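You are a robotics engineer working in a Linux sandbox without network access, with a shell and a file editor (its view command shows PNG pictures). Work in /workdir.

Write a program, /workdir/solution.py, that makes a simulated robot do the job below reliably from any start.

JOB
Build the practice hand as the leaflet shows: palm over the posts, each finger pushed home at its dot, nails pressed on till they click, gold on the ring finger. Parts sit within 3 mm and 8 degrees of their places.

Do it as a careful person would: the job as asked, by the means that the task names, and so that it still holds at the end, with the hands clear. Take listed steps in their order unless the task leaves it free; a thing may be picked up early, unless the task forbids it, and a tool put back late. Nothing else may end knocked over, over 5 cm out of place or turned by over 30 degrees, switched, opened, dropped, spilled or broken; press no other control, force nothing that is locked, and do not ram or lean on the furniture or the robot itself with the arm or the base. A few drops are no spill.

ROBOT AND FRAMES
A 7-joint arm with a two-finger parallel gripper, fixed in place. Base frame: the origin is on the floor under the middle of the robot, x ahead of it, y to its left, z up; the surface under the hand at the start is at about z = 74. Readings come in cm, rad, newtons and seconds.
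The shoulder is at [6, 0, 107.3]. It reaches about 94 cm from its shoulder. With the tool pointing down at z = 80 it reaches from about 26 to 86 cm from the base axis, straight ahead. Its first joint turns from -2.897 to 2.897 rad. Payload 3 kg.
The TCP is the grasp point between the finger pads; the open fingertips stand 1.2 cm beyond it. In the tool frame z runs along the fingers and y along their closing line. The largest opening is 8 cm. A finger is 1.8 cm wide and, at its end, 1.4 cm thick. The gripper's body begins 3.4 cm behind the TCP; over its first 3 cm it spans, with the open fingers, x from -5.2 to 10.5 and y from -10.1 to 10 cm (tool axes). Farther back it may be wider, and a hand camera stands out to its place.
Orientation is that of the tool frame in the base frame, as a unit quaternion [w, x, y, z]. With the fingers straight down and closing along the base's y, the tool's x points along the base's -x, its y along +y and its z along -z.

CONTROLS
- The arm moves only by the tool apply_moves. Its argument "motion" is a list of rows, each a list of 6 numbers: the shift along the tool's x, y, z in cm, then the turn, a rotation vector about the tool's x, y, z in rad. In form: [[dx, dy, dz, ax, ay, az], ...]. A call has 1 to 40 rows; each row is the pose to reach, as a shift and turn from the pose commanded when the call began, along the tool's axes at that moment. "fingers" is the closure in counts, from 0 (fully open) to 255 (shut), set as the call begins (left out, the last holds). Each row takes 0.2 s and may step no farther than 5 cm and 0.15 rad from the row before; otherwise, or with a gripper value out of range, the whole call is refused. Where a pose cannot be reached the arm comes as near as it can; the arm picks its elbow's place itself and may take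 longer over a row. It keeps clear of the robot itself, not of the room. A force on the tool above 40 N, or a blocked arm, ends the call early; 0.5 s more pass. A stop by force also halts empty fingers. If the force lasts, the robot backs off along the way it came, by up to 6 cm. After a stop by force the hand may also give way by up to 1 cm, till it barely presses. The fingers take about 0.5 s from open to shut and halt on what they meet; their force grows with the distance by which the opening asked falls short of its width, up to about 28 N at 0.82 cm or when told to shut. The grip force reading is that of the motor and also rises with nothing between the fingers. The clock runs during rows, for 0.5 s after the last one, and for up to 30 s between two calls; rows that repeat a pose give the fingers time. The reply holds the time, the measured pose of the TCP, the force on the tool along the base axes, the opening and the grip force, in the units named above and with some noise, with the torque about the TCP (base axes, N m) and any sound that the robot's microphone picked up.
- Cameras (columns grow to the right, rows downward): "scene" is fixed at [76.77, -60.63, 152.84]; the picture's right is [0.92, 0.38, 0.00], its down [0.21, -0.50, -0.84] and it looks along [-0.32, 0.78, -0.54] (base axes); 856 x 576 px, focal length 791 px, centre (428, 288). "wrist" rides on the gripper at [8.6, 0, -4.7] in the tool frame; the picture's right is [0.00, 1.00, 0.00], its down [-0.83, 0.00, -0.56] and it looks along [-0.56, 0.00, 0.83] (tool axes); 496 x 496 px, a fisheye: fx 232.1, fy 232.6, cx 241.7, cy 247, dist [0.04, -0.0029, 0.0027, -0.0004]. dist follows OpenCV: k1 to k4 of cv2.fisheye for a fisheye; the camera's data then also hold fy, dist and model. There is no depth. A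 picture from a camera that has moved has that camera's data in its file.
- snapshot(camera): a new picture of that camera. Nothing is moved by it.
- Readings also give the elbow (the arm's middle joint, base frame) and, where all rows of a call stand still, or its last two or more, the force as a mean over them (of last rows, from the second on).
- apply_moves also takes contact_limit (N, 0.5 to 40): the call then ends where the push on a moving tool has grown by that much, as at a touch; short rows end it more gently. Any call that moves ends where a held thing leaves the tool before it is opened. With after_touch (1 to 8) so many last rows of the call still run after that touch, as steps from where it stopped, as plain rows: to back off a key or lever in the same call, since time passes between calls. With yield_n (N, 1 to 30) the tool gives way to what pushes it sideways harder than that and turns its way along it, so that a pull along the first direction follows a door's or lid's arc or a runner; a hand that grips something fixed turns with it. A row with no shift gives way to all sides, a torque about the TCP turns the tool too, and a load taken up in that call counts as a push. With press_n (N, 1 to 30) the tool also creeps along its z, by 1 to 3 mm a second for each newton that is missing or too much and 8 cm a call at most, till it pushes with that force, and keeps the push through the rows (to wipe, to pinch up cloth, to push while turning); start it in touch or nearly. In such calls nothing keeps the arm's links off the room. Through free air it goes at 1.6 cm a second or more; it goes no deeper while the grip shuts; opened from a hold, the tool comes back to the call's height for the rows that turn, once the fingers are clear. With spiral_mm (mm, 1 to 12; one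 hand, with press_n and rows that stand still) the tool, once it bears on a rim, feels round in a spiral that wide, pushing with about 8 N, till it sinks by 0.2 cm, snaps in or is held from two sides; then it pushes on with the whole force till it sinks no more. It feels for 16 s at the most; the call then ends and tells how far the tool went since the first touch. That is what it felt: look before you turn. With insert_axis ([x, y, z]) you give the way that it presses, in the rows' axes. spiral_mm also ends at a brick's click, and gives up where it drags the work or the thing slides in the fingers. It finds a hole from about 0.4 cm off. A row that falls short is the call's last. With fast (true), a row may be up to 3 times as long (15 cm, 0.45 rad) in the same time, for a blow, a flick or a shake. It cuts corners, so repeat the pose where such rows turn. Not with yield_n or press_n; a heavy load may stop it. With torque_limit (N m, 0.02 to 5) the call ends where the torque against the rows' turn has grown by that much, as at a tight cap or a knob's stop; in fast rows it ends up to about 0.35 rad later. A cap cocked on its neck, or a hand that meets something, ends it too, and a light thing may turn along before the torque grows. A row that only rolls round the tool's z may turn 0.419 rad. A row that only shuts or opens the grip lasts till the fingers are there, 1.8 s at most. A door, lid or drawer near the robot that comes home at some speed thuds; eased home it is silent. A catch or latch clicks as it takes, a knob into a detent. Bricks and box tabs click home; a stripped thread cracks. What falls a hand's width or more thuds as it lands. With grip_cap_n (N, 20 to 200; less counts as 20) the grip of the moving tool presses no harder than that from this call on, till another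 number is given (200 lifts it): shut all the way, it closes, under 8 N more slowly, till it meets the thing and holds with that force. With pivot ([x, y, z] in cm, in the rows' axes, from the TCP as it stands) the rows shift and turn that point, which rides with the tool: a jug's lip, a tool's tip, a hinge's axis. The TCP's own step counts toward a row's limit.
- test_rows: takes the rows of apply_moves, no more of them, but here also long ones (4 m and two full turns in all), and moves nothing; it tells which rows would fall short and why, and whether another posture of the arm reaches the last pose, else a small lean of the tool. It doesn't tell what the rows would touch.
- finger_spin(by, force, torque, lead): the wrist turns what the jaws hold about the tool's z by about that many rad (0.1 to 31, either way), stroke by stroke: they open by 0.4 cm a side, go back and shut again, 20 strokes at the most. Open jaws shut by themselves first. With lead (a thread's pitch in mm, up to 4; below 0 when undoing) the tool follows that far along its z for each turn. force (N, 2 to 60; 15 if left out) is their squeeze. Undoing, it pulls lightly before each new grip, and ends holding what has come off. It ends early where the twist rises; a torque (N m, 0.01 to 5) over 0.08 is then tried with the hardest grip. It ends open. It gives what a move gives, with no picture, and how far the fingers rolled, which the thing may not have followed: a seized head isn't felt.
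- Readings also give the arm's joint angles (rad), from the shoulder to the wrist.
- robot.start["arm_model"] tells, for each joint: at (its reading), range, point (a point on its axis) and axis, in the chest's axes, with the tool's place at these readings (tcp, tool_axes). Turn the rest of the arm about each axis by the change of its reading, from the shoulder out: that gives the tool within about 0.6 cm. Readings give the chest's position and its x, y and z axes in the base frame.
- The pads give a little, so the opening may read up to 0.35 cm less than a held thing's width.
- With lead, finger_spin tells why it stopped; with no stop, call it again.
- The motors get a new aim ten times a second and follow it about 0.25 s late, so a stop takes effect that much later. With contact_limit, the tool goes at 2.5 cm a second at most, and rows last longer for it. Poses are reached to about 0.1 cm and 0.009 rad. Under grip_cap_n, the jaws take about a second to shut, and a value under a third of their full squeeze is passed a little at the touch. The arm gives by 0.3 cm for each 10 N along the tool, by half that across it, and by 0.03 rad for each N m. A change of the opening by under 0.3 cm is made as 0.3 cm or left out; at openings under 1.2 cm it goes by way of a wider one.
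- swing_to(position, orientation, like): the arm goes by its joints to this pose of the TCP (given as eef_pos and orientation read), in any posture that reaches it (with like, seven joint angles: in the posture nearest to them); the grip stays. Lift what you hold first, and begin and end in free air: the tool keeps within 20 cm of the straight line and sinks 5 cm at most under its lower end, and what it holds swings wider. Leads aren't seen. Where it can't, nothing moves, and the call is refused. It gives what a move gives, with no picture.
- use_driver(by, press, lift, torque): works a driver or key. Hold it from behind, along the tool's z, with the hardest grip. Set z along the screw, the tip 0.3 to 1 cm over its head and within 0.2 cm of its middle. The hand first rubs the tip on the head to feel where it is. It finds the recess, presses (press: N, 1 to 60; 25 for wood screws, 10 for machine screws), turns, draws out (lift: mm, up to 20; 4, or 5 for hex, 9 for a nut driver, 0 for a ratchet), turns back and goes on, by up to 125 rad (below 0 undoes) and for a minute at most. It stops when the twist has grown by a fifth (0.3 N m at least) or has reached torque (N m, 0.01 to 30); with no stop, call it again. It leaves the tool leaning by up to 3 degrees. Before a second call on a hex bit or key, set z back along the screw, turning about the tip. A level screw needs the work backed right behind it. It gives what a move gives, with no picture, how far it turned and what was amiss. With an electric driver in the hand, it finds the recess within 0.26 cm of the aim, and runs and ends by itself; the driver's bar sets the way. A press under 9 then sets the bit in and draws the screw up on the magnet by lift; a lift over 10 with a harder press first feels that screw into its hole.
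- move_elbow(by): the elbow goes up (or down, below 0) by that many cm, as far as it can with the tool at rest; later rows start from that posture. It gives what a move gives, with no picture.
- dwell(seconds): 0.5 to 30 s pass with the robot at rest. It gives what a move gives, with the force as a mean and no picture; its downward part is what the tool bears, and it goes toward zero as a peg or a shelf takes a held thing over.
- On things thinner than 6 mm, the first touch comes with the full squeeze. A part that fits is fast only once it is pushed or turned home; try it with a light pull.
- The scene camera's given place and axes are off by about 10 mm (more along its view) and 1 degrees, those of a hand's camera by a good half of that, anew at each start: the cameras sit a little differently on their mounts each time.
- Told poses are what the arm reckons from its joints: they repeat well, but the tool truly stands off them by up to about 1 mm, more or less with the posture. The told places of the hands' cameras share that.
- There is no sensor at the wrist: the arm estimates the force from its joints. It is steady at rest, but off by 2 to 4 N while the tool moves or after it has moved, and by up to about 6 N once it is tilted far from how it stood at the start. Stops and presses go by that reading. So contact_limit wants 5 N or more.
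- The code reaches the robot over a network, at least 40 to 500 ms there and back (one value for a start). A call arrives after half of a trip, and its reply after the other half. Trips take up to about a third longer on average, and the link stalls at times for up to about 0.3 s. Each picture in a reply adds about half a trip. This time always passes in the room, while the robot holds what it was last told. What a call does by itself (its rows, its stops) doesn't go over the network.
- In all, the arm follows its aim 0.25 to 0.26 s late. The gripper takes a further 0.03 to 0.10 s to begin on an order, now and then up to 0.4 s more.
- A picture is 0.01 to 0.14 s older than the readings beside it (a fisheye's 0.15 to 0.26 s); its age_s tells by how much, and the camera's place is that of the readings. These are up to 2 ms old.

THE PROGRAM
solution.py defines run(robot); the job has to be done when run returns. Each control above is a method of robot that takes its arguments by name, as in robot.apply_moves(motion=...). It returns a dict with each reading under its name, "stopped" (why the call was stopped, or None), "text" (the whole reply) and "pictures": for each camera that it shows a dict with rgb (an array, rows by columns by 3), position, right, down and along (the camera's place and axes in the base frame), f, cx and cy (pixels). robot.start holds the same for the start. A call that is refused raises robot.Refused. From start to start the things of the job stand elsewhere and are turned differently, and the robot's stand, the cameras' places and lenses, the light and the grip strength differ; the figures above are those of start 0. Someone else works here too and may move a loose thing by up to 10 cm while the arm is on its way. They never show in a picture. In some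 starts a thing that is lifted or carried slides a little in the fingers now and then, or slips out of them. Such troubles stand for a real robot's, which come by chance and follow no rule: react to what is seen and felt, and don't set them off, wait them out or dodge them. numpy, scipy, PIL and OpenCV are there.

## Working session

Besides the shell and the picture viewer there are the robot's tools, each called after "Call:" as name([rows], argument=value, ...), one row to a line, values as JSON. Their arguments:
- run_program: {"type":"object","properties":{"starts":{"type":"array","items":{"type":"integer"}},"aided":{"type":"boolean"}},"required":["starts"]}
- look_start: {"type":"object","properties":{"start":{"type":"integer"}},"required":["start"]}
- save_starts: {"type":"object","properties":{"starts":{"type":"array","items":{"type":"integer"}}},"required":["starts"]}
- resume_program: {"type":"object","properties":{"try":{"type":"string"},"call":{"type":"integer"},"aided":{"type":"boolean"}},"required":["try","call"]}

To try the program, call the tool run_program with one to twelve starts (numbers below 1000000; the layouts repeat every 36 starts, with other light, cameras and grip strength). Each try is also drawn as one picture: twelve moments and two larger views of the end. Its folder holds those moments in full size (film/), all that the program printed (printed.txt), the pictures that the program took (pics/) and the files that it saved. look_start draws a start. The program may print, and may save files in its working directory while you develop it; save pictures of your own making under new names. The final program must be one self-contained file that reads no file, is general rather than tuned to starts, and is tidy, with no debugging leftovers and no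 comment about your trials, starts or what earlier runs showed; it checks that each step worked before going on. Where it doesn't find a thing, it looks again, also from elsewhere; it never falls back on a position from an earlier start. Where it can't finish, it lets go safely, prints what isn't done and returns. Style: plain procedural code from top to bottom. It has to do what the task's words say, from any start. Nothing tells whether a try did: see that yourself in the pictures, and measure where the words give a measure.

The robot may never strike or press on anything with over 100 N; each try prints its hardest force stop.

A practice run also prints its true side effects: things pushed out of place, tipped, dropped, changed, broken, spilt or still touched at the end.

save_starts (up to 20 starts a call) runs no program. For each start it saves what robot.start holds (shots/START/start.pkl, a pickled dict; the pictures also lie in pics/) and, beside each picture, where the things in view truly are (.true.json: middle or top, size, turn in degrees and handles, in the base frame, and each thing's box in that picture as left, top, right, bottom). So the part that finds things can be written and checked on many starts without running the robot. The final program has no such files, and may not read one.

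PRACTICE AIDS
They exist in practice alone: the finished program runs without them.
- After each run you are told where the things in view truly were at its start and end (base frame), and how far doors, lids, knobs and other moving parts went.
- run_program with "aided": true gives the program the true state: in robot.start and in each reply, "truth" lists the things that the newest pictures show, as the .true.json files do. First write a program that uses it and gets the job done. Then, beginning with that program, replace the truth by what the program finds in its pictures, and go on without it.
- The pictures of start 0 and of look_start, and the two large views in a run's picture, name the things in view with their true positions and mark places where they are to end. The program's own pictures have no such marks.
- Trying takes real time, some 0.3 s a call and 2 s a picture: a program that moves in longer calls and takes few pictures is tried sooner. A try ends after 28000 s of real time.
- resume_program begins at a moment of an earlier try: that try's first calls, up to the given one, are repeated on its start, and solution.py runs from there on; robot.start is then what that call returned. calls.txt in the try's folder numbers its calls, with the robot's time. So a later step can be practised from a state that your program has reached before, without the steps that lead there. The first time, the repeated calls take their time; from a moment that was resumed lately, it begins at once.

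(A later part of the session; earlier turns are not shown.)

```bash
cd /workdir && sed -n 1,520p solution.py
```

```text
"""Builds the practice hand: palm over the posts, fingers onto their pegs, nails into the fingertips.

Lengths are in cm, angles in rad, poses are 4 x 4 matrices. The frame of every part has z up and
x pointing from the fingertips towards the wrist. The tool's heading is the way its camera faces.
"""
from collections import Counter, namedtuple

import cv2
import numpy as np
from numpy.linalg import inv, norm
from scipy.ndimage import gaussian_filter1d
from scipy.spatial.transform import Rotation

# ---------------------------------------------------------------- the kit and the gripper

TABLE = 74.0
BOARD = 0.6                                  # thickness of the boards that the parts lie on
STAND_SIZE, STAND_CORNER = (27.0, 25.0, 1.3), 1.8
POSTS_ON_STAND = (8.1, 1.18)                 # the point midway between the posts
POST_PITCH, POST_HEIGHT = 3.69, 3.2
CUFF = (6.1, 5.2, 2.7)                       # the palm's frame lies under the middle of its cuff
PALM_HEIGHT = 2.3                            # without the cuff
HOLDER_HEIGHT = 1.4                          # of the tubes that the nails wait in
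PIN_LENGTH = 0.5

# In the leaflet's order: length, width, the dot on the palm, the peg's direction, the dot's hue
# against skin (as an angle in the plane of log red/green and log green/blue).
FINGERS = {
    'ring': dict(length=7.56, width=1.7, knuckle=(-10.09, 1.11, 2.09), angle=-7.5, hue=152),
    'middle': dict(length=8.27, width=1.7, knuckle=(-10.38, -0.94, 2.09), angle=7.5, hue=237),
    'little': dict(length=5.97, width=1.6, knuckle=(-9.14, 2.99, 2.08), angle=-23.0, hue=96),
    'index': dict(length=7.08, width=1.7, knuckle=(-9.81, -2.91, 2.08), angle=22.5, hue=54),
    'thumb': dict(length=5.37, width=1.9, knuckle=(-6.32, -4.61, 2.19), angle=59.5, hue=298),
}
DOT_INSET, DOT_HEIGHT = 0.7, 1.6             # a finger's frame lies under its socket end
HOLE_INSET, HOLE_HEIGHT = 0.9, 1.2
KNUCKLE_INSET, PEG_LENGTH = 0.78, 1.5        # from a dot on the palm to its peg's root, and on

# Cross-sections of a nail, whose frame lies at the top of its pin: x, half width, height.
NAIL_SECTIONS = [(0.735, 0.287, 0.30), (0.656, 0.473, 0.37), (0.488, 0.631, 0.44), (0.191, 0.705, 0.53),
                 (-0.204, 0.727, 0.57), (-0.6, 0.711, 0.56), (-0.996, 0.652, 0.53), (-1.391, 0.537, 0.46),
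                 (-1.688, 0.383, 0.39), (-1.856, 0.234, 0.33), (-1.935, 0.114, 0.24)]
NAILS = {'red nail 1': 'thumb', 'red nail 2': 'index', 'red nail 3': 'middle', 'gold nail': 'ring', 'red nail 4': 'little'}

NAIL_PROUD = 0.2                             # how high a nail rests in its hole before it clicks
NAIL_DROOP = 0.245                           # the slope of a loose nail, which rests on its pin and its point
NAIL_ROLLS = (0, -0.29, 0.29, -0.41, 0.41)   # it may also rest on its pin and one edge

LEAFLET_WIDTH, LEAFLET_LEAN = 42.0, 0.5
LEAFLET_FOOT = 14.0                          # how far behind the stand's middle it begins at the least
LEAFLET_ENDS = (-21.0, 32.0)                 # how far to the right and to the left room is kept for it

FULL_OPENING = 8.0
EMPTY = 0.1                                  # shut jaws that read less than this hold nothing
NAIL_GRIPPED = (0.9, 1.38)                   # what they read with a nail across them
ROLLED_WIDTH = 1.165                         # ... and at most, if it is rolled
FINGERTIP = 1.2                              # how far the jaws reach beyond the TCP
JAW = (1.8, 1.4)                             # the width and the thickness of a jaw's end
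GRIPPER = np.array([(x, y, -3.4) for x in (-5.2, 5.2) for y in (-10.1, -5, 0, 5, 10.1)]
                   + [(10.5, -2.5, -3.4), (10.5, 2.5, -3.4), (0, -2.5, FINGERTIP), (0, 2.5, FINGERTIP)])
TOOL_DOWN = np.diag([-1.0, 1.0, -1.0, 1.0])
WRIST_RANGE = np.radians((-108, 198))        # of the tool's heading against its bearing
TRAVEL_HEIGHT = TABLE + 7.6                  # of the TCP; what it holds then clears the posts

# The tool in a part's frame, the jaws' opening, how unhandy the grip is, by how much the shutting
# jaws turn the part, and how far along the part they come down before they slide into place.
Grip = namedtuple('Grip', 'pose opening cost turn slide', defaults=(0.0, 0.0, 0.0))


class Trouble(Exception):
    """A step did not work out."""


class Lost(Trouble):
    """A part was searched for everywhere in vain."""


def label(name):
    """What a part is called in messages."""
    return name + ' finger' if name in FINGERS and name != 'thumb' else name


# ---------------------------------------------------------------- poses

def frame(x=0.0, y=0.0, z=0.0, yaw=0.0):
    return twist([x, y, z, 0.0, 0.0, yaw])


def twist(vector):
    """The pose for a shift followed by a rotation vector."""
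    pose = np.eye(4)
    pose[:3, :3] = cv2.Rodrigues(np.array(vector[3:6], float))[0]
    pose[:3, 3] = vector[:3]
    return pose


def untwist(pose):
    return np.r_[pose[:3, 3], Rotation.from_matrix(pose[:3, :3]).as_rotvec()]


def apply(pose, points):
    return np.asarray(points, float) @ pose[:3, :3].T + pose[:3, 3]


def raised(pose, height):
    return frame(z=height) @ pose


def at_height(pose, z):
    return raised(pose, z - pose[2, 3])


def wrap(angle):
    return (angle + np.pi) % (2 * np.pi) - np.pi


def yaw_of(pose):
    """The yaw of a part, or the heading of the tool."""
    return np.arctan2(-pose[0, 1], pose[1, 1])


def levelled(pose):
    return frame(*pose[:3, 3], yaw_of(pose))


def lying_level(pose, centre):
    """A part's pose made level about its centre, with its length pointing the same way."""
    return frame(*(pose @ centre)[:3, 3], np.arctan2(pose[1, 0], pose[0, 0])) @ inv(centre)


def tilt_of(pose):
    return np.arccos(np.clip(pose[2, 2], -1, 1))


def offset(pose, place):
    """How far a pose is from a place: along it, across it, above it, and the turn."""
    return np.r_[(inv(place) @ pose)[:3, 3], yaw_of(inv(place) @ pose)]


def tool_at(point, heading, pitch=0.0, roll=0.0):
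    """The tool at a point, fingers down; pitch swings the fingertips forward."""
    return frame(*point, heading) @ twist([0, 0, 0, 0, -pitch, 0]) @ twist([0, 0, 0, roll, 0, 0]) @ TOOL_DOWN


def tips_at(point, heading, pitch=0.0, roll=0.0):
    """The same, with the ends of the jaws at the point."""
    return tool_at(point, heading, pitch, roll) @ frame(z=-FINGERTIP)


# ---------------------------------------------------------------- moving

def take_readings(bot, reply):
    w, x, y, z = reply['orientation']
    bot['tool'] = twist(np.r_[reply['eef_pos'], Rotation.from_quat([x, y, z, w]).as_rotvec()])
    bot['reply'] = reply
    bot['clicks'] += any(word in str(reply.get('heard')) for word in ('snap', 'click'))
    return reply


def send(bot, poses, **options):
    """One call of the arm, which keeps track of the commanded pose that the next rows start from."""
    rows = [untwist(inv(bot['aim']) @ pose).tolist() for pose in poses]
    reply = take_readings(bot, bot['robot'].apply_moves(motion=rows, **options))
    off = untwist(inv(poses[-1]) @ bot['tool'])
    if not reply['stopped'] and norm(reply['force']) < 12 and (norm(off[:3]) > 1.0 or norm(off[3:]) > 0.05):
        reply['stopped'] = 'out of reach'
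    bot['aim'] = bot['tool'] if reply['stopped'] else poses[-1]
    return reply


def bearing(bot, point):
    """The direction from the shoulder to a point."""
    return np.arctan2(point[1] - bot['shoulder'][1], point[0] - bot['shoulder'][0])


def wrist_turn(bot, pose):
    """The tool's heading against its bearing, cut in the gap that the last joint cannot cross."""
    return wrap(yaw_of(pose) - bearing(bot, pose[:3, 3]) - np.pi / 4) + np.pi / 4


def spare_reach(bot, pose):
    """How much farther the arm could stretch with the tool at this pose."""
    axis = pose[:3, 2]
    wrist = pose[:3, 3] - bot['hand_length'] * axis - bot['shoulder']
    along = wrist @ axis
    return bot['arm_length'] - np.hypot(along, norm(wrist - along * axis) - bot['wrist_offset'])


def clear_of_leaflet(bot, points):
    """How far points lie outside the room that is kept for the leaflet."""
    x, y, z = apply(inv(bot['leaflet']), points).T
    return np.max([LEAFLET_LEAN * z - x, LEAFLET_ENDS[0] - y, y - LEAFLET_ENDS[1]], axis=0)


def room_to_leaflet(bot, pose):
    return clear_of_leaflet(bot, apply(pose, GRIPPER)).min()


def body_height(pose):
    """How low the gripper comes, leaving out its jaws."""
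    return apply(pose, GRIPPER[:-2])[:, 2].min()


def usable(bot, pose):
    return (spare_reach(bot, pose) > 0.7 and WRIST_RANGE[0] < wrist_turn(bot, pose) < WRIST_RANGE[1]
            and norm(pose[:2, 3]) > 30 and room_to_leaflet(bot, pose) > 0.3 and body_height(pose) > TABLE + STAND_SIZE[2])


def path(bot, start, end, step):
    """Poses from start to end, at most step apart, with the wrist turning the way it is free to."""
    headings = [bearing(bot, pose[:3, 3]) + wrist_turn(bot, pose) for pose in (start, end)]
    turn = headings[1] - headings[0]
    if norm(end[:3, 3] - start[:3, 3]) < 5 and abs(wrap(turn)) < 0.3:
        turn = wrap(turn)
    lean = inv(levelled(start)) @ start
    more_lean = untwist(inv(lean) @ inv(levelled(end)) @ end)
    shift = end[:3, 3] - start[:3, 3]
    count = int(max(norm(shift) / step, (abs(turn) + norm(more_lean[3:])) / 0.13)) + 1
    return [frame(*(start[:3, 3] + part * shift), headings[0] + part * turn) @ lean @ twist(part * more_lean)
            for part in np.arange(1, count + 1) / count]


def move(bot, *stations, step=4.0, settle=0, **options):
    """Takes the tool through these poses, rests for some rows, and gives the last reply; a stop ends the way early."""
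    poses = [bot['aim']]
    for station in stations:
        if len(poses) == 1 or not np.allclose(station, poses[-1], atol=1e-3):
            poses += path(bot, poses[-1], station, step) + [station]
    poses = poses[1:] + poses[-1:] * settle
    while True:
        turns = [norm(untwist(inv(bot['aim']) @ pose)[3:]) for pose in poses[:39]]
        count = 1 + np.argmax(np.r_[turns, np.pi] > 2.7)
        reply, poses = send(bot, poses[:count], **options), poses[count:]
        if reply['stopped'] or not poses:
            return reply


def go(bot, *stations, step=4.0, **options):
    """A move through free air, which has to arrive."""
    reply = move(bot, *stations, step=step, **options)
    if reply['stopped']:
        raise Trouble('the arm did not get where it was sent (%s)' % reply['stopped'])
    bot['aim'] = frame(*0.25 * (bot['tool'][:3, 3] - bot['aim'][:3, 3])) @ bot['aim']


def drawn_in(bot, pose, distance):
    """A pose that is shifted towards the robot, though not too close to it."""
    inward = bot['shoulder'][:2] - pose[:2, 3]
    return frame(*inward / norm(inward) * np.clip(norm(inward) - 34, 0, distance)) @ pose


def travel(bot, pose, step=4.0, height=TRAVEL_HEIGHT, **options):
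    """Up, across and down to a pose; nearer to the robot where the leaflet or the arm's reach calls for it."""
    here = bot['aim']
    if norm(pose[:2, 3] - here[:2, 3]) < 1 and abs(wrap(yaw_of(pose) - yaw_of(here))) < 0.1:
        return go(bot, pose, step=min(step, 1.5), settle=3, **options)
    first, last = (at_height(end, max(end[2, 3], height)) for end in (here, pose))
    for distance in range(0, 19, 3):
        detour = [drawn_in(bot, end, distance) for end in (first, last)]
        if all(room_to_leaflet(bot, passed) > 0.3 and spare_reach(bot, passed) > 0.7 for passed in path(bot, *detour, 2.0)):
            break
    stations = [first, *detour, last, pose]
    before = [station for station in [here] + stations if not np.allclose(station, pose, atol=1e-3)][-1]
    braking = path(bot, before, pose, 0.8)[-2:]
    return go(bot, *[station for station in stations if not np.allclose(station, pose, atol=1e-3)], *braking,
              step=step, settle=3, **options)


def sink_true(bot, pose):
    """Goes straight down to a pose in short calls, steering out the millimetre by which the arm misses its aim."""
    for passed in path(bot, bot['aim'], pose, 0.11):
        bot['aim'] = frame(*0.7 * (bot['tool'][:2, 3] - pose[:2, 3])) @ bot['aim']
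        move(bot, passed)


def feel(bot, pose, force, step=0.08):
    """Creeps straight down to a pose, call by call, until there is that much force or a click.

    The loaded arm tends to slide sideways, which is steered against.
    """
    clicks, idle = bot['clicks'], np.array(bot['reply']['force'])
    steering = np.zeros(2)
    for passed in path(bot, bot['aim'], pose, 1.4 * step):
        reply = move(bot, frame(*steering) @ passed, step=step)
        push = reply['force'] - idle
        if reply['stopped'] or bot['clicks'] > clicks or push[2] > force:
            return
        if push[2] > 4:
            steering -= 0.7 * (bot['tool'][:2, 3] - pose[:2, 3] - 0.015 * push[:2])


def nudge(bot, pose, force, step):
    """A slow move that ends at a touch. Gives how far the tool stays short of the pose."""
    way = pose[:3, 3] - bot['aim'][:3, 3]
    way /= norm(way) + 1e-9
    for _ in range(3):
        start = bot['tool'][:3, 3]
        reply = move(bot, pose, step=step, contact_limit=force)
        gone, left = (bot['tool'][:3, 3] - start) @ way, (pose[:3, 3] - bot['tool'][:3, 3]) @ way
        if 'was asked' not in str(reply['stopped']) or gone < 0.1 or left < 0.25:
            break
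    return left


def lift_elbow(bot):
    """Brings the elbow back up if it has sagged to one side."""
    wrist = bot['tool'][:3, 3] - bot['hand_length'] * bot['tool'][:3, 2]
    ahead = frame(*bot['shoulder'], bearing(bot, wrist))
    if abs(apply(inv(ahead), bot['reply']['elbow'])[1]) > 12:
        take_readings(bot, bot['robot'].move_elbow(by=30))
        bot['aim'] = bot['tool']


def counts(opening):
    return float(255 * (1 - np.clip(opening / FULL_OPENING, 0, 1)))


def set_jaws(bot, opening):
    """Drives the jaws to an opening and gives the width that they reach."""
    return send(bot, [bot['aim']] * 2, fingers=counts(opening))['width']


# ---------------------------------------------------------------- cameras

def told_pose(picture):
    left, _, right = np.linalg.svd(np.c_[picture['right'], picture['down'], picture['along']])
    pose = frame(*picture['position'])
    pose[:3, :3] = left @ right
    return pose


def make_view(picture, tool, gains):
    """A picture, smoothed and white-balanced, with its lens and the pose of the tool."""
    image = cv2.GaussianBlur(np.asarray(picture['rgb'], np.float32), (0, 0), 0.6) * np.float32(gains)
    lens = {key: picture[key] for key in ('f', 'fy', 'cx', 'cy', 'dist')}
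    return dict(image=image, lens=lens, tool=tool)


def look(bot):
    picture = bot['robot'].snapshot(camera='wrist')['pictures']['wrist']
    view = make_view(picture, told_pose(picture) @ inv(bot['told_mount']), bot['gains'])
    view['opening'] = bot['reply']['width']
    return view


def camera_of(bot, view):
    return view['tool'] @ bot['mount']


def project(lens, points):
    """Pixels of points that are given in the camera's frame."""
    x, y, z = points[..., 0], points[..., 1], points[..., 2]
    radius = np.hypot(x, y) + 1e-9
    angle = np.arctan2(radius, z)
    scale = angle * np.polyval(np.r_[lens['dist'][::-1], 1.0], np.minimum(angle, 1.5) ** 2) / radius
    return np.stack([lens['cx'] + lens['f'] * scale * x, lens['cy'] + lens['fy'] * scale * y], -1)


def in_sight(bot, view, points):
    """Which points (in the camera's frame) are in the picture and not behind the gripper."""
    pixels = project(view['lens'], points)
    rows, columns = view['image'].shape[:2]
    seen = (pixels[..., 0] > 3) & (pixels[..., 0] < columns - 4) & (pixels[..., 1] > 3) & (pixels[..., 1] < rows - 4)
    seen &= points[..., 2] > np.cos(1.04) * norm(points, axis=-1)
    eye = bot['mount'][:3, 3]
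    ray = points @ bot['mount'][:3, :3].T
    forward = np.maximum(-ray[..., 0], 1e-6)
    beyond = forward > eye[0] - 1.0
    height = eye[2] + ray[..., 2] * (eye[0] - 1.0) / forward
    side = np.abs(eye[1] + ray[..., 1] * np.minimum((eye[0] + 1.0) / forward, 1.0))
    jaw = beyond & (height < FINGERTIP + 0.3) & (side > view['opening'] / 2 - 0.15)
    body = beyond & (ray[..., 2] < 0.3 * forward)
    return seen & ~jaw & ~body


def sample(image, pixels, method=cv2.INTER_LINEAR):
    return cv2.remap(image, pixels.astype(np.float32), None, method)


def top_view(bot, view, plane, half, cell, allowed=None):
    """The picture laid on a square of a frame's xy plane, and which of its cells are seen and allowed."""
    steps = cell * np.arange(-round(half / cell), round(half / cell) + 1)
    x, y = np.meshgrid(steps, steps)
    cells = apply(plane, np.stack([x, y, 0 * x], -1))
    points = apply(inv(camera_of(bot, view)), cells)
    seen = in_sight(bot, view, points)
    if allowed:
        seen[seen] = allowed(cells[seen])
    return sample(view['image'], project(view['lens'], points)), seen


# ---------------------------------------------------------------- colours

def chroma(colours):
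    """Log red/green and log green/blue, which shade leaves alone."""
    logs = np.log(np.maximum(colours, 0) + 12)
    return logs[..., 0] - logs[..., 1], logs[..., 1] - logs[..., 2]


def ramp(values, low, high):
    return np.clip((values - low) / (high - low), 0, 1)


def contrast(colours, kind):
    """A measure that is higher inside a patch of this kind than around it."""
    if kind in FINGERS:
        hue = np.radians(FINGERS[kind]['hue'])
        red, yellow = chroma(colours)
        return float(np.cos(hue)) * red + float(np.sin(hue)) * yellow
    if kind in ('brass', 'stand'):
        red, yellow = chroma(colours)
        return 0.3 * red + yellow if kind == 'brass' else red - yellow
    weights = {'hole': (-0.4, -0.4, -0.2), 'white': (0.2, 0.3, 0.5), 'red': (1.0, -1.2, 0.0),
               'gold': (0.3, 0.9, -1.5), 'skin': (1.0, 0.2, -1.0)}[kind]
    return colours @ np.float32(weights) / 100


def spot(values, radius):
    """The mean over a disc less the mean over a ring around it; the radius is in cells."""
    size = int(np.ceil(1.7 * radius))
    distance = np.hypot(*np.mgrid[-size:size + 1, -size:size + 1]) / radius
    disc, ring = distance < 0.9, (distance > 1.1) & (distance <= 1.7)
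    return cv2.filter2D(values, -1, np.float32(disc / disc.sum() - ring / ring.sum()))


def closed(values, radius):
    """Fills the dips that a disc of this radius, in cells, does not fit into."""
    return cv2.morphologyEx(values, cv2.MORPH_CLOSE, cv2.getStructuringElement(cv2.MORPH_ELLIPSE, (2 * round(radius) + 1,) * 2))


def likeness(colours, kind, cell):
    """How much each cell of a top view looks like this kind of thing, from 0 to 1."""
    red, yellow = chroma(colours)
    light = colours.mean(-1)
    if kind in FINGERS:
        red, yellow = spot(red, 0.32 / cell), spot(yellow, 0.32 / cell)
        off = wrap(np.arctan2(yellow, red) - np.radians(FINGERS[kind]['hue']))
        return ramp(np.hypot(red, yellow), 0.06, 0.3) * ramp(np.abs(off), 0.55, 0.3)
    if kind == 'hole':
        filled = closed(colours, 0.4 / cell)
        depth = np.log((filled.mean(-1) + 12) / (light + 12))
        return cv2.dilate(ramp(depth, 0.2, 0.5) * likeness(filled, 'skin', cell), np.ones((3, 3)))
    if kind == 'skin':
        warmth = np.minimum(red, yellow) / (1 - 0.45 * ramp(light, 120, 200))
        skin = ramp(warmth, 0.05, 0.12) * ramp(np.maximum(red, yellow), 0.7, 0.55) * ramp(light, 30, 55)
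        glare = closed(skin, 0.7 / cell) * ramp(light, 160, 200)
        return np.maximum(skin, glare)
    if kind == 'white':
        return ramp(light, 60, 130) * ramp(red, 0.2, 0.12)
    if kind == 'edge':
        return ramp(cv2.Sobel(np.log(light + 12), -1, 1, 0) / (8 * cell), 0.1, 0.3)
    if kind == 'stand':
        return ramp(red - yellow, 0.06, 0.2) * ramp(light, 130, 90) * ramp(red, 0.55, 0.4)
    if kind == 'brass':
        return ramp(yellow, 0.05, 0.45) * ramp(red, 0.0, 0.15)
    if kind == 'red':
        return ramp(red, 0.55, 0.9) * ramp(yellow, 0.35, 0.15)
    gold = ramp(yellow - red, 0.15, 0.35) * ramp(yellow, 0.25, 0.5) * ramp(red, 0.5, 0.35) * ramp(red, -0.02, 0.06)
    return gold * ramp(light, 35, 55)


# ---------------------------------------------------------------- finding things roughly

def spread(kind, weight, points):
    """Probes for one kind of colour; a negative weight asks for its absence."""
    return [(kind, x, y, weight / len(points)) for x, y in points]


def lattice(xs, ys):
    return [(x, y) for x in xs for y in ys]


def best_of(results):
    """The result with the highest score, which is its second item."""
    return max(results, key=lambda result: result[1])


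def find(bot, view, model, guess, within, turn=np.pi, cell=0.1, allowed=None):
    """Looks for a level thing within a distance and an angle of a guess. Gives its pose and a score up to 1.

    The model's groups of probes must all agree. Only cells that suit its very first probe are tried.
    """
    first, x0, y0, _ = model['probes'][0][0]
    anchor = frame(x0, y0, model['centre'][2])
    plane = levelled(guess) @ anchor
    extent = max(np.hypot(x - x0, y - y0) for group in model['probes'] for _, x, y, _ in group)
    margin, size = int(extent / cell) + 2, int(round(within / cell))
    colours, seen = top_view(bot, view, plane, (size + margin) * cell, cell, allowed)
    maps = {kind: cv2.GaussianBlur(np.float32(likeness(colours, kind, cell) * seen), (0, 0), 1.0)
            for kind in {probe[0] for group in model['probes'] for probe in group}}
    rows, columns = np.nonzero(maps[first][margin:-margin, margin:-margin] > 0.15)
    rows, columns = rows[:, None], columns[:, None]
    yaws = np.linspace(-turn, turn, 2 * int(turn * extent / (2.5 * cell)) + 3)
    cos, sin = np.cos(yaws), np.sin(yaws)
    scores = np.ones((len(rows), len(yaws)), np.float32)
    for group in model['probes']:
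        total = 0
        for kind, x, y, weight in group:
            down = np.rint(((x - x0) * sin + (y - y0) * cos) / cell).astype(int)
            right = np.rint(((x - x0) * cos - (y - y0) * sin) / cell).astype(int)
            total = total + np.float32(weight) * maps[kind][rows + margin + down, columns + margin + right]
        scores *= np.maximum(total, 0) / sum(max(probe[3], 0) for probe in group)
    xs, ys, yaws = np.broadcast_arrays((columns - size) * cell, (rows - size) * cell, yaws)
    good = scores > 0.1
    if not good.any():
        return guess, 0.0
    xs, ys, yaws, scores = xs[good], ys[good], yaws[good], scores[good]
    best = np.argmax(scores)
    turns = wrap(yaws - yaws[best])
    weights = ramp(scores / scores[best], 0.9, 1) * (np.hypot(xs - xs[best], ys - ys[best]) < 6 * cell) * (np.abs(turns) < 0.4)
    x, y, more = (np.average(values, weights=weights) for values in (xs, ys, turns))
    return plane @ frame(x, y, 0, yaws[best] + more) @ inv(anchor), float(scores[best])


# ---------------------------------------------------------------- measuring things by their outlines

def outline(points, spacing):
    """Evenly spaced points on the outline of a convex cloud, seen from the origin, and steps along it."""
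    ahead = points.mean(0) / norm(points.mean(0))
    across = np.cross([0.0, 1.0, 0.0], ahead)
```

```bash
cd /workdir && sed -n 520,1010p solution.py
```

```text
    across = np.cross([0.0, 1.0, 0.0], ahead)
    flat = np.c_[points @ across, points @ np.cross(ahead, across)] / (norm(across) * points @ ahead)[:, None]
    first = cv2.convexHull(np.float32(100 * flat), returnPoints=False)[:, 0]
    second = np.roll(first, -1)
    lengths = np.r_[0, np.cumsum(norm(flat[second] - flat[first], axis=1))]
    count = max(12, int(lengths[-1] / spacing))
    places = (np.arange(count) + 0.5) * lengths[-1] / count
    side = np.searchsorted(lengths, places) - 1
    steps = points[second[side]] - points[first[side]]
    return points[first[side]] + steps * ((places - lengths[side]) / np.diff(lengths)[side])[:, None], steps


def trace(bot, view, pose, patch, reach):
    """Searches the picture across the outline of a patch for its edge, up to reach pixels either way."""
    to_camera = inv(camera_of(bot, view)) @ pose
    cloud = apply(to_camera, patch['points'])
    if cloud[:, 2].min() < 1.0:
        return None
    points, steps = outline(cloud, 1.6 / view['lens']['f'])
    pixels = project(view['lens'], points)
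    tangents = project(view['lens'], points + 0.01 * steps) - pixels
    normals = np.c_[tangents[:, 1], -tangents[:, 0]] / (norm(tangents, axis=1, keepdims=True) + 1e-12)
    normals *= np.sign(np.sum(normals * (pixels - pixels.mean(0))))
    own = apply(inv(to_camera), points)
    seen = in_sight(bot, view, points)
    if patch.get('whole') and seen.mean() < 0.9:
        return None
    if 'keep' in patch:
        seen &= patch['keep'](own, inv(to_camera)[:3, 3])
    if seen.sum() < 6:
        return None
    own, pixels, normals = own[seen], pixels[seen], normals[seen]
    offsets = np.arange(-reach - 1.5, reach + 1.6, 0.25)
    colours = sample(view['image'], pixels[:, None] + normals[:, None] * offsets[:, None], cv2.INTER_CUBIC)
    fall = -4 * gaussian_filter1d(contrast(colours, patch['kind']), 2.5, axis=1, order=1, mode='nearest')
    peak = np.argmax(fall[:, 5:-5], axis=1) + 5
    before, top, after = (fall[np.arange(len(peak)), peak + shift] for shift in (-1, 0, 1))
    outward = offsets[peak] + 0.25 * np.clip(0.5 * (before - after) / np.minimum(before - 2 * top + after, -1e-9), -1, 1)
    sharp = (top >= before) & (top >= after) & (top > max(0.3 * np.percentile(top, 75), 0.015))
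    return dict(view=view, patch=patch, points=own[sharp], normals=normals[sharp], sought=len(own),
                edges=(pixels + normals * outward[:, None])[sharp])


def misfit(edge, to_camera):
    """How far the model's outline lies outside the traced edge, in pixels."""
    gaps = np.sum((project(edge['view']['lens'], apply(to_camera, edge['points'])) - edge['edges']) * edge['normals'], 1)
    return gaps - gaps.mean() if edge['patch'].get('whole') and len(gaps) else gaps


def solve(residuals, play, softness):
    """Robust Gauss-Newton from zero; play holds each parameter's likely size, 0 for a fixed one."""
    play = np.asarray(play, float)
    free = np.flatnonzero(play)
    values = np.zeros(len(play))
    for _ in range(5):
        errors = residuals(values)
        slopes = np.stack([(residuals(values + 1e-4 * np.eye(len(play))[k]) - errors) / 1e-4 for k in free], 1)
        weighted = slopes.T / (1 + (errors / softness) ** 2)
        stiffness = 1 / play[free] ** 2
        values[free] -= np.linalg.solve(weighted @ slopes + np.diag(stiffness), weighted @ errors + stiffness * values[free])
    return values


def measure(bot, views, model, pose, play, reaches=(4, 2.5, 1.5)):
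    """Fits a model's outlines to the views. Gives the pose, the share of outline found, and the edges."""
    centre = frame(*model['centre'])
    for reach in reaches:
        edges = [trace(bot, view, pose, patch, reach) for view in views for patch in model['patches']]
        edges = [edge for edge in edges if edge]
        if sum(len(edge['points']) for edge in edges) < 12:
            return pose, 0.0, []
        cameras = [inv(camera_of(bot, edge['view'])) for edge in edges]

        def residuals(values):
            moved = pose @ centre @ twist(values) @ inv(centre)
            return np.concatenate([misfit(edge, camera @ moved) for edge, camera in zip(edges, cameras)])

        pose = pose @ centre @ twist(solve(residuals, play, max(0.5, reach / 3))) @ inv(centre)
    found = sum(np.sum(np.abs(misfit(edge, camera @ pose)) < 1.0) for edge, camera in zip(edges, cameras))
    return pose, found / sum(edge['sought'] for edge in edges), edges


LYING = (1, 1, 0, 0, 0, 0.2)                 # the play of a thing on a known surface
LEVEL = (1, 1, 0.5, 0, 0, 0.2)               # ... of a level thing at any height
LOOSE = (1, 1, 0.5, 0.2, 0.2, 0.2)
SLIDING = (1, 0, 0.5, 0, 0.2, 0)             # ... of a thing between the pads


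# ---------------------------------------------------------------- what the things look like

def circle(x, y, z, radius):
    angles = np.linspace(0, 2 * np.pi, 24, endpoint=False)
    return np.c_[x + radius * np.cos(angles), y + radius * np.sin(angles), z + 0 * angles]


def dot_patch(name, x, y, z):
    dome = [circle(x, y, z + 0.1 * np.sin(angle), 0.32 * np.cos(angle)) for angle in (0, 0.5, 0.9, 1.3)]
    return dict(kind=name, points=np.concatenate(dome), whole=True)


def cuff_edges(points, eye):
    """The edges of the cuff's top that stand against the background, short of its corners."""
    half = np.array(CUFF[:2]) / 2
    near_edge = np.abs(points[:, :2]) > half - 0.25
    side_hidden = np.sign(points[:, :2]) * eye[:2] < half
    return np.any(near_edge & side_hidden & (np.abs(points[:, :2]) > half - 1e-3), axis=1) & ~np.all(near_edge, axis=1)


def palm_model():
    dots = [dot_patch(name, *finger['knuckle']) for name, finger in FINGERS.items()]
    top = np.array([(x * CUFF[0] / 2, y * CUFF[1] / 2, CUFF[2]) for x, y in lattice((-1, 1), (-1, 1))])
    probes = [spread('skin', 1, [(-6.6, 0), (-5.6, -3.6)] + lattice((-8.2, -5), (-2, 0, 2)))
              + spread('white', 1, lattice((-2, 0, 2), (-1.6, 1.6)))
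              + spread('skin', -1, lattice((-2, 0, 2), (-1.6, 1.6)) + [(-12.3, 0), (-8.8, -5.4), (-6, 5), (-3, -5.5)]),
              [('skin', -6.6, 0, 1.0)] + [(name, *finger['knuckle'][:2], 1.0) for name, finger in FINGERS.items()]]
    return dict(centre=(-5, 0, 2.1), probes=probes, patches=dots + [dict(kind='white', points=top, keep=cuff_edges)])


def held_palm_model():
    """The palm as it hangs in the jaws, where the holes in its cuff show dark."""
    holes = [dict(kind='hole', points=circle(x, 0, CUFF[2], 0.44), whole=True) for x in (-POST_PITCH / 2, POST_PITCH / 2)]
    return dict(centre=(-1.2, 0, 1.8), patches=palm_model()['patches'] + holes)


def finger_model(name):
    length = FINGERS[name]['length']
    along = np.linspace(-1.7, 1.7 - length, 4)
    probes = [[(name, -DOT_INSET, 0, 1.0)], [('hole', HOLE_INSET - length, 0, 1.0), ('skin', -length / 2, 0, 0.4)],
              spread('skin', 1, lattice(along, (-0.25, 0.25)) + [(0.4 - length, 0)])
              + spread('skin', -0.5, lattice(along, (-1.7, 1.7)) + [(-length - 1.2, 0)])]
    hole = dict(kind='hole', points=circle(HOLE_INSET - length, 0, HOLE_HEIGHT, 0.19), whole=True)
    return dict(centre=(-length / 2, 0, 1.4), probes=probes, patches=[dot_patch(name, -DOT_INSET, 0, DOT_HEIGHT), hole])


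def rolled_finger_model(name):
    """A finger on its side or its back, of which only the shape shows."""
    length = FINGERS[name]['length']
    along = np.linspace(-0.7, 0.7 - length, 6)
    probes = (spread('skin', 1, [(-length / 2, 0)] + lattice(along, (-0.35, 0.35)))
              + spread('skin', -0.7, lattice(along, (-1.4, 1.4))) + spread('skin', -0.3, [(0.7, 0), (-0.7 - length, 0)]))
    return dict(centre=(-length / 2, 0, 0.8), probes=[probes])


def nail_model(colour):
    arch = np.linspace(0, np.pi, 11)
    shell = [np.c_[x + 0 * arch, half * np.cos(arch), 0.02 + (top - 0.02) * np.sin(arch)] for x, half, top in NAIL_SECTIONS]
    rim = [[(x, 0.9 * half, -0.06), (x, -0.9 * half, -0.06)] for x, half, _ in NAIL_SECTIONS]
    inside = [(x, side * (half - 0.15)) for x, half, _ in NAIL_SECTIONS[2:9] for side in (-1, 1)] + [(0.55, 0), (-1.75, 0)]
    outside = [(x, side * (half + 0.25)) for x, half, _ in NAIL_SECTIONS[1:10] for side in (-1, 1)] + [(1.05, 0), (-2.25, 0)]
    return dict(centre=(-0.6, 0, 0.2), probes=[spread(colour, 1, [(-0.6, 0)] + inside) + spread(colour, -1, outside)],
                patches=[dict(kind=colour, points=np.concatenate(shell + rim))])


def rolled_nail_model(colour):
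    """A nail on its edge, of which only a sliver shows."""
    around = lattice((-1.3, -0.6, 0.1), (-0.9, 0.9)) + [(-2.2, 0), (1.0, 0)]
    probes = [spread(colour, 1, lattice(xs, [0])) for xs in ((-0.6, -0.85, -0.35), (-1.2, -1.45), (0.0, 0.25))]
    return dict(centre=(-0.6, 0, 0.2), probes=[probes[0] + spread(colour, -1, around)] + probes[1:])


def posts_model():
    """The two posts, in the frame that the palm will have on them."""
    places = (-POST_PITCH / 2, POST_PITCH / 2)
    patches = [dict(kind='brass', points=np.concatenate([circle(x, 0, 0.15, 0.36), circle(x, 0, POST_HEIGHT - 0.45, 0.36),
                                                         circle(x, 0, POST_HEIGHT - 0.1, 0.25)])) for x in places]
    probes = [spread('brass', 1, [(x + shift, 0) for shift in (0, -0.5, 0.5)]) + spread('brass', -0.5, [(x, -1.0), (x, 1.0)])
              for x in places]
    return dict(centre=(0, 0, POST_HEIGHT / 2), probes=probes, patches=patches)


def stand_model():
    x, y = STAND_SIZE[0] / 2, STAND_SIZE[1] / 2
    spots = np.linspace(-0.8, 0.8, 5)

    def rim(out):
        return lattice((-x - out, x + out), y * spots) + lattice(x * spots, (-y - out, y + out))

    probes = [spread('stand', 0.5, [(-6.0, -9.0)] + rim(-5)) + spread('stand', 1, rim(-0.8)) + spread('stand', -1, rim(1.2))]
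    slab = np.array([(*corner, z) for corner, z in lattice(lattice((-x, x), (-y, y)), (-0.2, 0.2 - STAND_SIZE[2]))])
    edges = dict(kind='stand', points=slab, keep=lambda points, eye: np.abs(points[:, :2]).min(1) < y - 2.5)
    return dict(centre=(0, 0, 0), probes=probes, patches=[edges])


def leaflet_model():
    """The leaflet's foot, a straight edge that is lighter behind."""
    half = LEAFLET_WIDTH / 2
    along = np.linspace(1 - half, half - 1, 40)
    beyond = lattice([0], np.outer((-1, 1), half + np.arange(1, 4)).ravel())
    probes = spread('edge', 1, [(0, 0)] + lattice([0], along)) + spread('edge', -0.3, beyond)
    return dict(centre=(0, 0, 0), probes=[probes])


def model_of(name):
    if name == 'palm':
        return palm_model()
    return finger_model(name) if name in FINGERS else nail_model(name.split()[0])


def rolled_model_of(name):
    return rolled_finger_model(name) if name in FINGERS else rolled_nail_model(name.split()[0])


def seat_of(name):
    """Where a finger belongs, in the palm's frame."""
    finger = FINGERS[name]
    return frame(*finger['knuckle'][:2], 0, np.radians(finger['angle'])) @ frame(-KNUCKLE_INSET)


def bed_of(name):
    """Where a nail belongs, in its finger's frame."""
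    return frame(HOLE_INSET - FINGERS[name]['length'], 0, HOLE_HEIGHT)


# ---------------------------------------------------------------- looking around

def viewpoint(bot, point, heading, distance, slant=0.1, roll=0.0):
    """A tool pose whose camera sees a point from a distance and a slant, or as nearly so as the arm can."""
    sight = frame(yaw=heading) @ twist([0, 0, 0, roll, 0, 0])
    eye = np.asarray(point) - distance * apply(sight, [np.sin(slant), 0, -np.cos(slant)])
    towards = np.array([np.cos(bearing(bot, point)), np.sin(bearing(bot, point)), 0.0])
    for pull, more_pitch in sorted(lattice(range(-15, 40), range(0, 41, 5)), key=lambda way: abs(way[0]) + way[1] / 6):
        pose = tool_at((0, 0, 0), heading, np.radians(more_pitch) + min(slant - 0.35, 0), roll)
        pose[:3, 3] = eye - pull * towards - pose[:3, :3] @ bot['told_mount'][:3, 3]
        pose = raised(pose, max(0.0, TABLE + 5.5 - apply(pose, GRIPPER)[:, 2].min()))
        seen = apply(inv(pose @ bot['told_mount']), point)
        if seen[2] > np.cos(0.62) * norm(seen) and usable(bot, pose) and spare_reach(bot, pose) > 1.5:
            return pose
    raise Trouble('there is no place to look from')


def look_at(bot, point, distance, slant=0.1, roll=0.0, heading=None):
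    heading = bearing(bot, point) if heading is None else heading
    travel(bot, viewpoint(bot, point, heading, distance, slant, roll), fingers=255 if bot['holding'] else 0)
    return look(bot)


def beyond_stand(bot, points):
    """How far points lie outside the stand's edge."""
    out = np.abs(apply(inv(bot['stand']), points)[..., :2]) - np.array(STAND_SIZE[:2]) / 2 + STAND_CORNER
    return norm(np.maximum(out, 0), axis=-1) + np.minimum(out.max(-1), 0) - STAND_CORNER


def on_stand(bot, points, margin=0.0):
    return beyond_stand(bot, points) < margin


def place_of_palm(bot):
    return bot['stand'] @ frame(*POSTS_ON_STAND)


def in_holder(bot, nail):
    return abs(nail[2, 3] - TABLE - BOARD - HOLDER_HEIGHT) < 0.4 and not on_stand(bot, nail[:3, 3])


def surface_under(bot, point):
    return TABLE + (STAND_SIZE[2] if on_stand(bot, point) else BOARD)


def resting_at(bot, name, point):
    """A guess for a part that lies loose at a point."""
    height = TABLE + BOARD + HOLDER_HEIGHT - 0.3 if name in NAILS else surface_under(bot, point)
    return frame(point[0], point[1], height)


def unclaimed(bot, view, parts):
    """Tells which points in a view show neither the leaflet, nor ground that is out of reach, nor one of these parts."""
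    eye = camera_of(bot, view)[:3, 3]

    def allowed(points):
        free = clear_of_leaflet(bot, points) > -0.5
        rays = (points - eye) / (points - eye)[:, 2:]
        for name, pose in parts.items():
            x, y, _ = apply(inv(pose), eye + rays * (apply(pose, model_of(name)['centre'])[2] - eye[2])).T
            if name in NAILS:
                free &= np.hypot((x + 0.6) / 1.8, y / 1.15) > 1
            elif name in FINGERS:
                free &= np.hypot(x - np.clip(x, 0.5 - FINGERS[name]['length'], -0.5), y) > 1.1
            else:
                free &= np.hypot(x + 6.5, y + 0.3) > 4.8
        return free & (norm(points[:, :2] - bot['shoulder'][:2], axis=1) < 100)

    return allowed


def look_alikes(bot, name):
    """The known parts that could be mistaken for this one; the palm has dots like a finger's."""
    kin = NAILS if name in NAILS else ['palm']
    return {other: pose for other, pose in bot['parts'].items() if other != name and other in kin}


def find_part(bot, view, name, guess, within, turn=np.pi):
    return find(bot, view, model_of(name), guess, within, turn, allowed=unclaimed(bot, view, look_alikes(bot, name)))


def find_rolled(bot, view, name, guess, within):
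    """Looks for a finger that lies on its side or back, or for a nail on its edge, leaving out the parts that look alike."""
    parts = look_alikes(bot, name)
    for other in FINGERS if name in FINGERS else ():
        pose, score = find_part(bot, view, other, guess, within + 9)
        if other != name and (score > 0.5 or other in bot['parts']):
            parts[other] = pose if score > 0.5 else bot['parts'][other]
    return find(bot, view, rolled_model_of(name), guess, within, cell=0.15 if name in FINGERS else 0.1,
                allowed=unclaimed(bot, view, parts))


def search(bot, names, near=None):
    """Looks over the table, beginning near a point, until it has a rough pose for each of these parts."""
    places = [(0, -28), (0, 32), (-4, 0), (2, 18), (-18, -20), (-18, 24), (-22, 0), (-6, -46), (-8, 48), (14, -34), (14, 42)]
    points = [apply(bot['stand'], (x, y, 0)) for x, y in places]
    scores = dict.fromkeys(names, 0.3)
    for name in names:
        bot['parts'].pop(name, None)
    for point in points if near is None else [near] + points:
        wanted = [name for name in names if scores[name] < 0.55]
        if not wanted:
            break
        view = look_at(bot, point, 22)
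        for name in wanted:
            guess = resting_at(bot, name, point) @ frame(*-np.array(model_of(name)['centre']) * (1, 1, 0))
            pose, score = find_part(bot, view, name, guess, 17)
            if score < 0.4 and names == [name] != ['palm']:
                pose, score = best_of([(pose, score), find_rolled(bot, view, name, guess, 17)])
            if score > scores[name]:
                scores[name], bot['parts'][name] = score, pose


def crossing(bot, views, model, poses):
    """The pose at the height where two views agree about the middle of a thing."""
    points = [apply(pose, model['centre']) for pose in poses]
    rays = [point - camera_of(bot, view)[:3, 3] for point, view in zip(points, views)]
    slopes = [ray / ray[2] for ray in rays]
    spreading = slopes[0] - slopes[1]
    rise = np.clip((points[1] - points[0]) @ spreading / (spreading @ spreading + 1e-3), -2.5, 2.5)
    turn = wrap(yaw_of(poses[1]) - yaw_of(poses[0]))
    yaw = yaw_of(poses[0]) + 0.5 * (turn if abs(turn) < np.pi / 2 else wrap(turn + np.pi))
    return frame(*0.5 * (points[0] + points[1] + rise * (slopes[0] + slopes[1])), yaw) @ inv(frame(*model['centre']))


def end_for_end(pose, model):
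    return pose @ frame(2 * model['centre'][0], yaw=np.pi)


def grounded(pose, height):
    """A pose that is put at a height over the table, a board or the stand, if it is about there."""
    levels = TABLE + height + np.array([0.0, BOARD, STAND_SIZE[2]])
    level = levels[np.argmin(np.abs(levels - pose[2, 3]))]
    return at_height(pose, level) if abs(level - pose[2, 3]) < 0.4 else pose


def leaning(pose, point, roll, pitch):
    """A pose that is rolled and pitched about a point of its own."""
    return pose @ twist([*point, roll, 0, 0]) @ twist([0, 0, 0, 0, pitch, 0]) @ inv(frame(*point))


def fit_part(bot, views, name, guess):
    """The pose, at any slope, of a part that shows its marks or its outline near a guess in both views, or None."""
    model = model_of(name)
    guesses = [guess, end_for_end(guess, model)] if name in FINGERS else [guess]
    if name not in NAILS:
        guesses += [raised(pose, DOT_HEIGHT) for pose in guesses]
    clearest, _ = best_of(find_part(bot, view, name, pose, 3) for view, pose in lattice(views, guesses))
    poses, scores = zip(*(find_part(bot, view, name, clearest, 2, 0.5) for view in views))
    if min(scores) < 0.15 or sum(scores) < 0.7:
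        return None
    guess = crossing(bot, views, model, poses)
    if name in FINGERS:
        fits = [measure(bot, views, model, guess, (1, 1, 0.5, 0, 0.2, 0.2), (5, 3, 2, 1.5))]
    elif name in NAILS:
        fits = [measure(bot, views, model, pose, LOOSE, (5, 3, 2, 1.5)) for pose in (guess, end_for_end(guess, model))]
    else:
        guesses = [leaning(guess, FINGERS['middle']['knuckle'], *lean) for lean in lattice((0, -0.35, 0.35), (0, -0.3, 0.3))]
        fits = [measure(bot, views, model, pose, LOOSE, (16, 12, 8, 5, 3, 2, 1.5)) for pose in guesses]
    pose, share, _ = best_of(fits)
    return pose if share > (0.65 if name in NAILS else 0.55) else None


def fit_rolled(bot, views, name, guess):
    """The level pose of a part that lies rolled over near a guess in both views, or None."""
    model = rolled_model_of(name)
    poses, scores = zip(*(find_rolled(bot, view, name, guess, 3) for view in views))
    pose, centre = crossing(bot, views, model, poses), frame(*model['centre'])
    if min(scores) < 0.25 or sum(scores) < 0.9 or not TABLE - 0.6 < pose[2, 3] < TABLE + 4.5:
        return None
    if name in NAILS:
        guesses = [leaning(level, model['centre'], roll, 0)
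                   for level, roll in lattice((pose, end_for_end(pose, model)), (-1.6, -1.0, 1.0, 1.6))]
        fitted, share, _ = best_of(measure(bot, views, model_of(name), guess, LOOSE, (8, 5, 3, 2, 1.5)) for guess in guesses)
        return lying_level(fitted, centre) if share > 0.5 else pose
    backwards = abs(wrap(yaw_of(pose) - yaw_of(bot['stand']))) > np.pi / 2
    ground = TABLE + (STAND_SIZE[2] if on_stand(bot, (pose @ centre)[:3, 3]) else BOARD / 2)
    return at_height(end_for_end(pose, model) if backwards else pose, max(ground, pose[2, 3] - 0.5))


def pin_shows(bot, views, name, pose):
    """Whether a nail lies on its back, where its pale pin makes a round gap in its colour in both views."""
    tops = [top_view(bot, view, levelled(pose) @ frame(z=0.5), 0.8, 0.05)[0] for view in views]
    gaps = [-spot(np.float32(likeness(colours, name.split()[0], 0.05)), 4) for colours in tops]
    return np.minimum(*gaps)[11:-11, 11:-11].max() > 0.4


def refit(bot, views, model, pose, droop=0.0, roll=0.0):
    """Fits a part anew at a given slope and roll. Gives its pose, and how closely its outline agrees."""
    guess = leaning(lying_level(pose, frame(*model['centre'])), model['centre'], roll, -droop)
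    pose, _, edges = measure(bot, views, model, guess, LEVEL, (3, 2, 1.5))
    closeness = sum(np.exp(-4 * misfit(edge, inv(camera_of(bot, edge['view'])) @ pose) ** 2).sum() for edge in edges)
    return pose, closeness / (1 + sum(edge['sought'] for edge in edges))


def rest_of_nail(bot, views, name, pose):
    """Tells apart the ways in which a loose nail can rest, by the shape of its outline, and gives its pose."""
    model = model_of(name)
    model['patches'][0]['whole'] = True
    views = views + [look_at(bot, apply(pose, model['centre']), 14, 0.85)]
    fits = [refit(bot, views, model, pose, NAIL_DROOP - roll ** 2 / 4, roll) for roll in NAIL_ROLLS]
    return grounded(best_of(fits)[0], PIN_LENGTH)


def inspect(bot, name):
    """Measures a part from two sides, and notes if it lies the wrong way up. Tells whether it is about where it was."""
    guess, centre = bot['parts'][name], frame(*model_of(name)['centre'])
    views = [look_at(bot, (guess @ centre)[:3, 3], 17 if name == 'palm' else 13, 0.2, roll) for roll in (-0.3, 0.3)]
    pose = fit_part(bot, views, name, guess)
    upset = name != 'palm' if pose is None else name in NAILS and pin_shows(bot, views, name, pose)
    if pose is None and upset:
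        pose = fit_rolled(bot, views, name, guess)
    if pose is None or not unclaimed(bot, views[0], look_alikes(bot, name))((pose @ centre)[None, :3, 3])[0]:
        return False
    if upset:
        pose = lying_level(pose, centre)
    elif name in NAILS and not in_holder(bot, pose) and abs(pose[2, 0] - NAIL_DROOP) < 0.2:
        pose = rest_of_nail(bot, views, name, pose)
    elif tilt_of(pose) < (0.04 if name == 'palm' else 0.12 if name in FINGERS else 0.2):
        pose, _ = refit(bot, views, model_of(name), pose)
    bot['parts'][name], bot['views'][name], bot['upset'][name] = pose, views, upset
    return True


def locate(bot, name):
    """Measures a part where it was last known to be, and searches for it if it is not there."""
    near = None
    for _ in range(3):
        if name in bot['parts']:
            if inspect(bot, name):
                return bot['parts'][name]
            near = apply(bot['parts'][name], model_of(name)['centre'])
        search(bot, [name], near)
    raise Lost('the %s is not to be found' % label(name))


# ---------------------------------------------------------------- getting ready

def connect(robot):
    """The program's state: the last readings, the arm's measures, the camera's mount and the parts' poses."""
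    start, arm = robot.start, robot.start['arm_model']
    shoulder, elbow, wrist = (np.array(arm['point'][k]) for k in (1, 3, 5))
    axis = np.array(arm['tool_axes'][2])
    hand = np.array(arm['tcp']) - wrist
    bot = dict(robot=robot, gains=np.ones(3), clicks=0, parts={}, views={}, upset={}, blocked=[],
               clicks_before=Counter(), attempts=Counter(), holding=None, holders=[],
               shoulder=shoulder + start['chest position'], arm_length=norm(elbow - shoulder) + norm(wrist - elbow),
               hand_length=abs(hand @ axis), wrist_offset=norm(np.cross(hand, axis)))
    take_readings(bot, start)
    bot['told_mount'] = inv(bot['tool']) @ told_pose(start['pictures']['wrist'])
    bot['mount'], bot['aim'] = bot['told_mount'], bot['tool']
    return bot


def white_balance(bot, view, plane):
    """Makes the table top grey in this view and in all later ones; it is the commonest colour around."""
    colours, seen = top_view(bot, view, plane, 40, 0.5)
    light = colours[seen].mean(1)
    typical = np.median(colours[seen][light > 0.7 * np.percentile(light, 70)], axis=0)
    view['image'] *= typical.mean() / typical
    bot['gains'] = bot['gains'] * typical.mean() / typical


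def find_stand(bot):
    """Looks for the stand from high up: where the room's camera is aimed, then farther and farther to both sides."""
    def glance(direction):
        ahead = frame(*bot['shoulder'][:2], 0, direction)
        go(bot, raised(bot['aim'], max(0.0, TABLE + 33 - bot['aim'][2, 3])),
           ahead @ tool_at((42, 0, TABLE + 33), 0), fingers=0)
        view, guess = look(bot), ahead @ frame(58, 0, TABLE + STAND_SIZE[2])
        white_balance(bot, view, guess)
        bot['views']['stand'] = view
        pose, score = find(bot, view, stand_model(), guess, 45, np.pi / 4, 0.5)
        return pose, score

    eye, along = told_pose(bot['robot'].start['pictures']['scene'])[:3, [3, 2]].T
    first = bearing(bot, eye + along * (TABLE - eye[2]) / along[2])
    for turn in (0, -0.5, 0.5, -1.1, 1.1):
```

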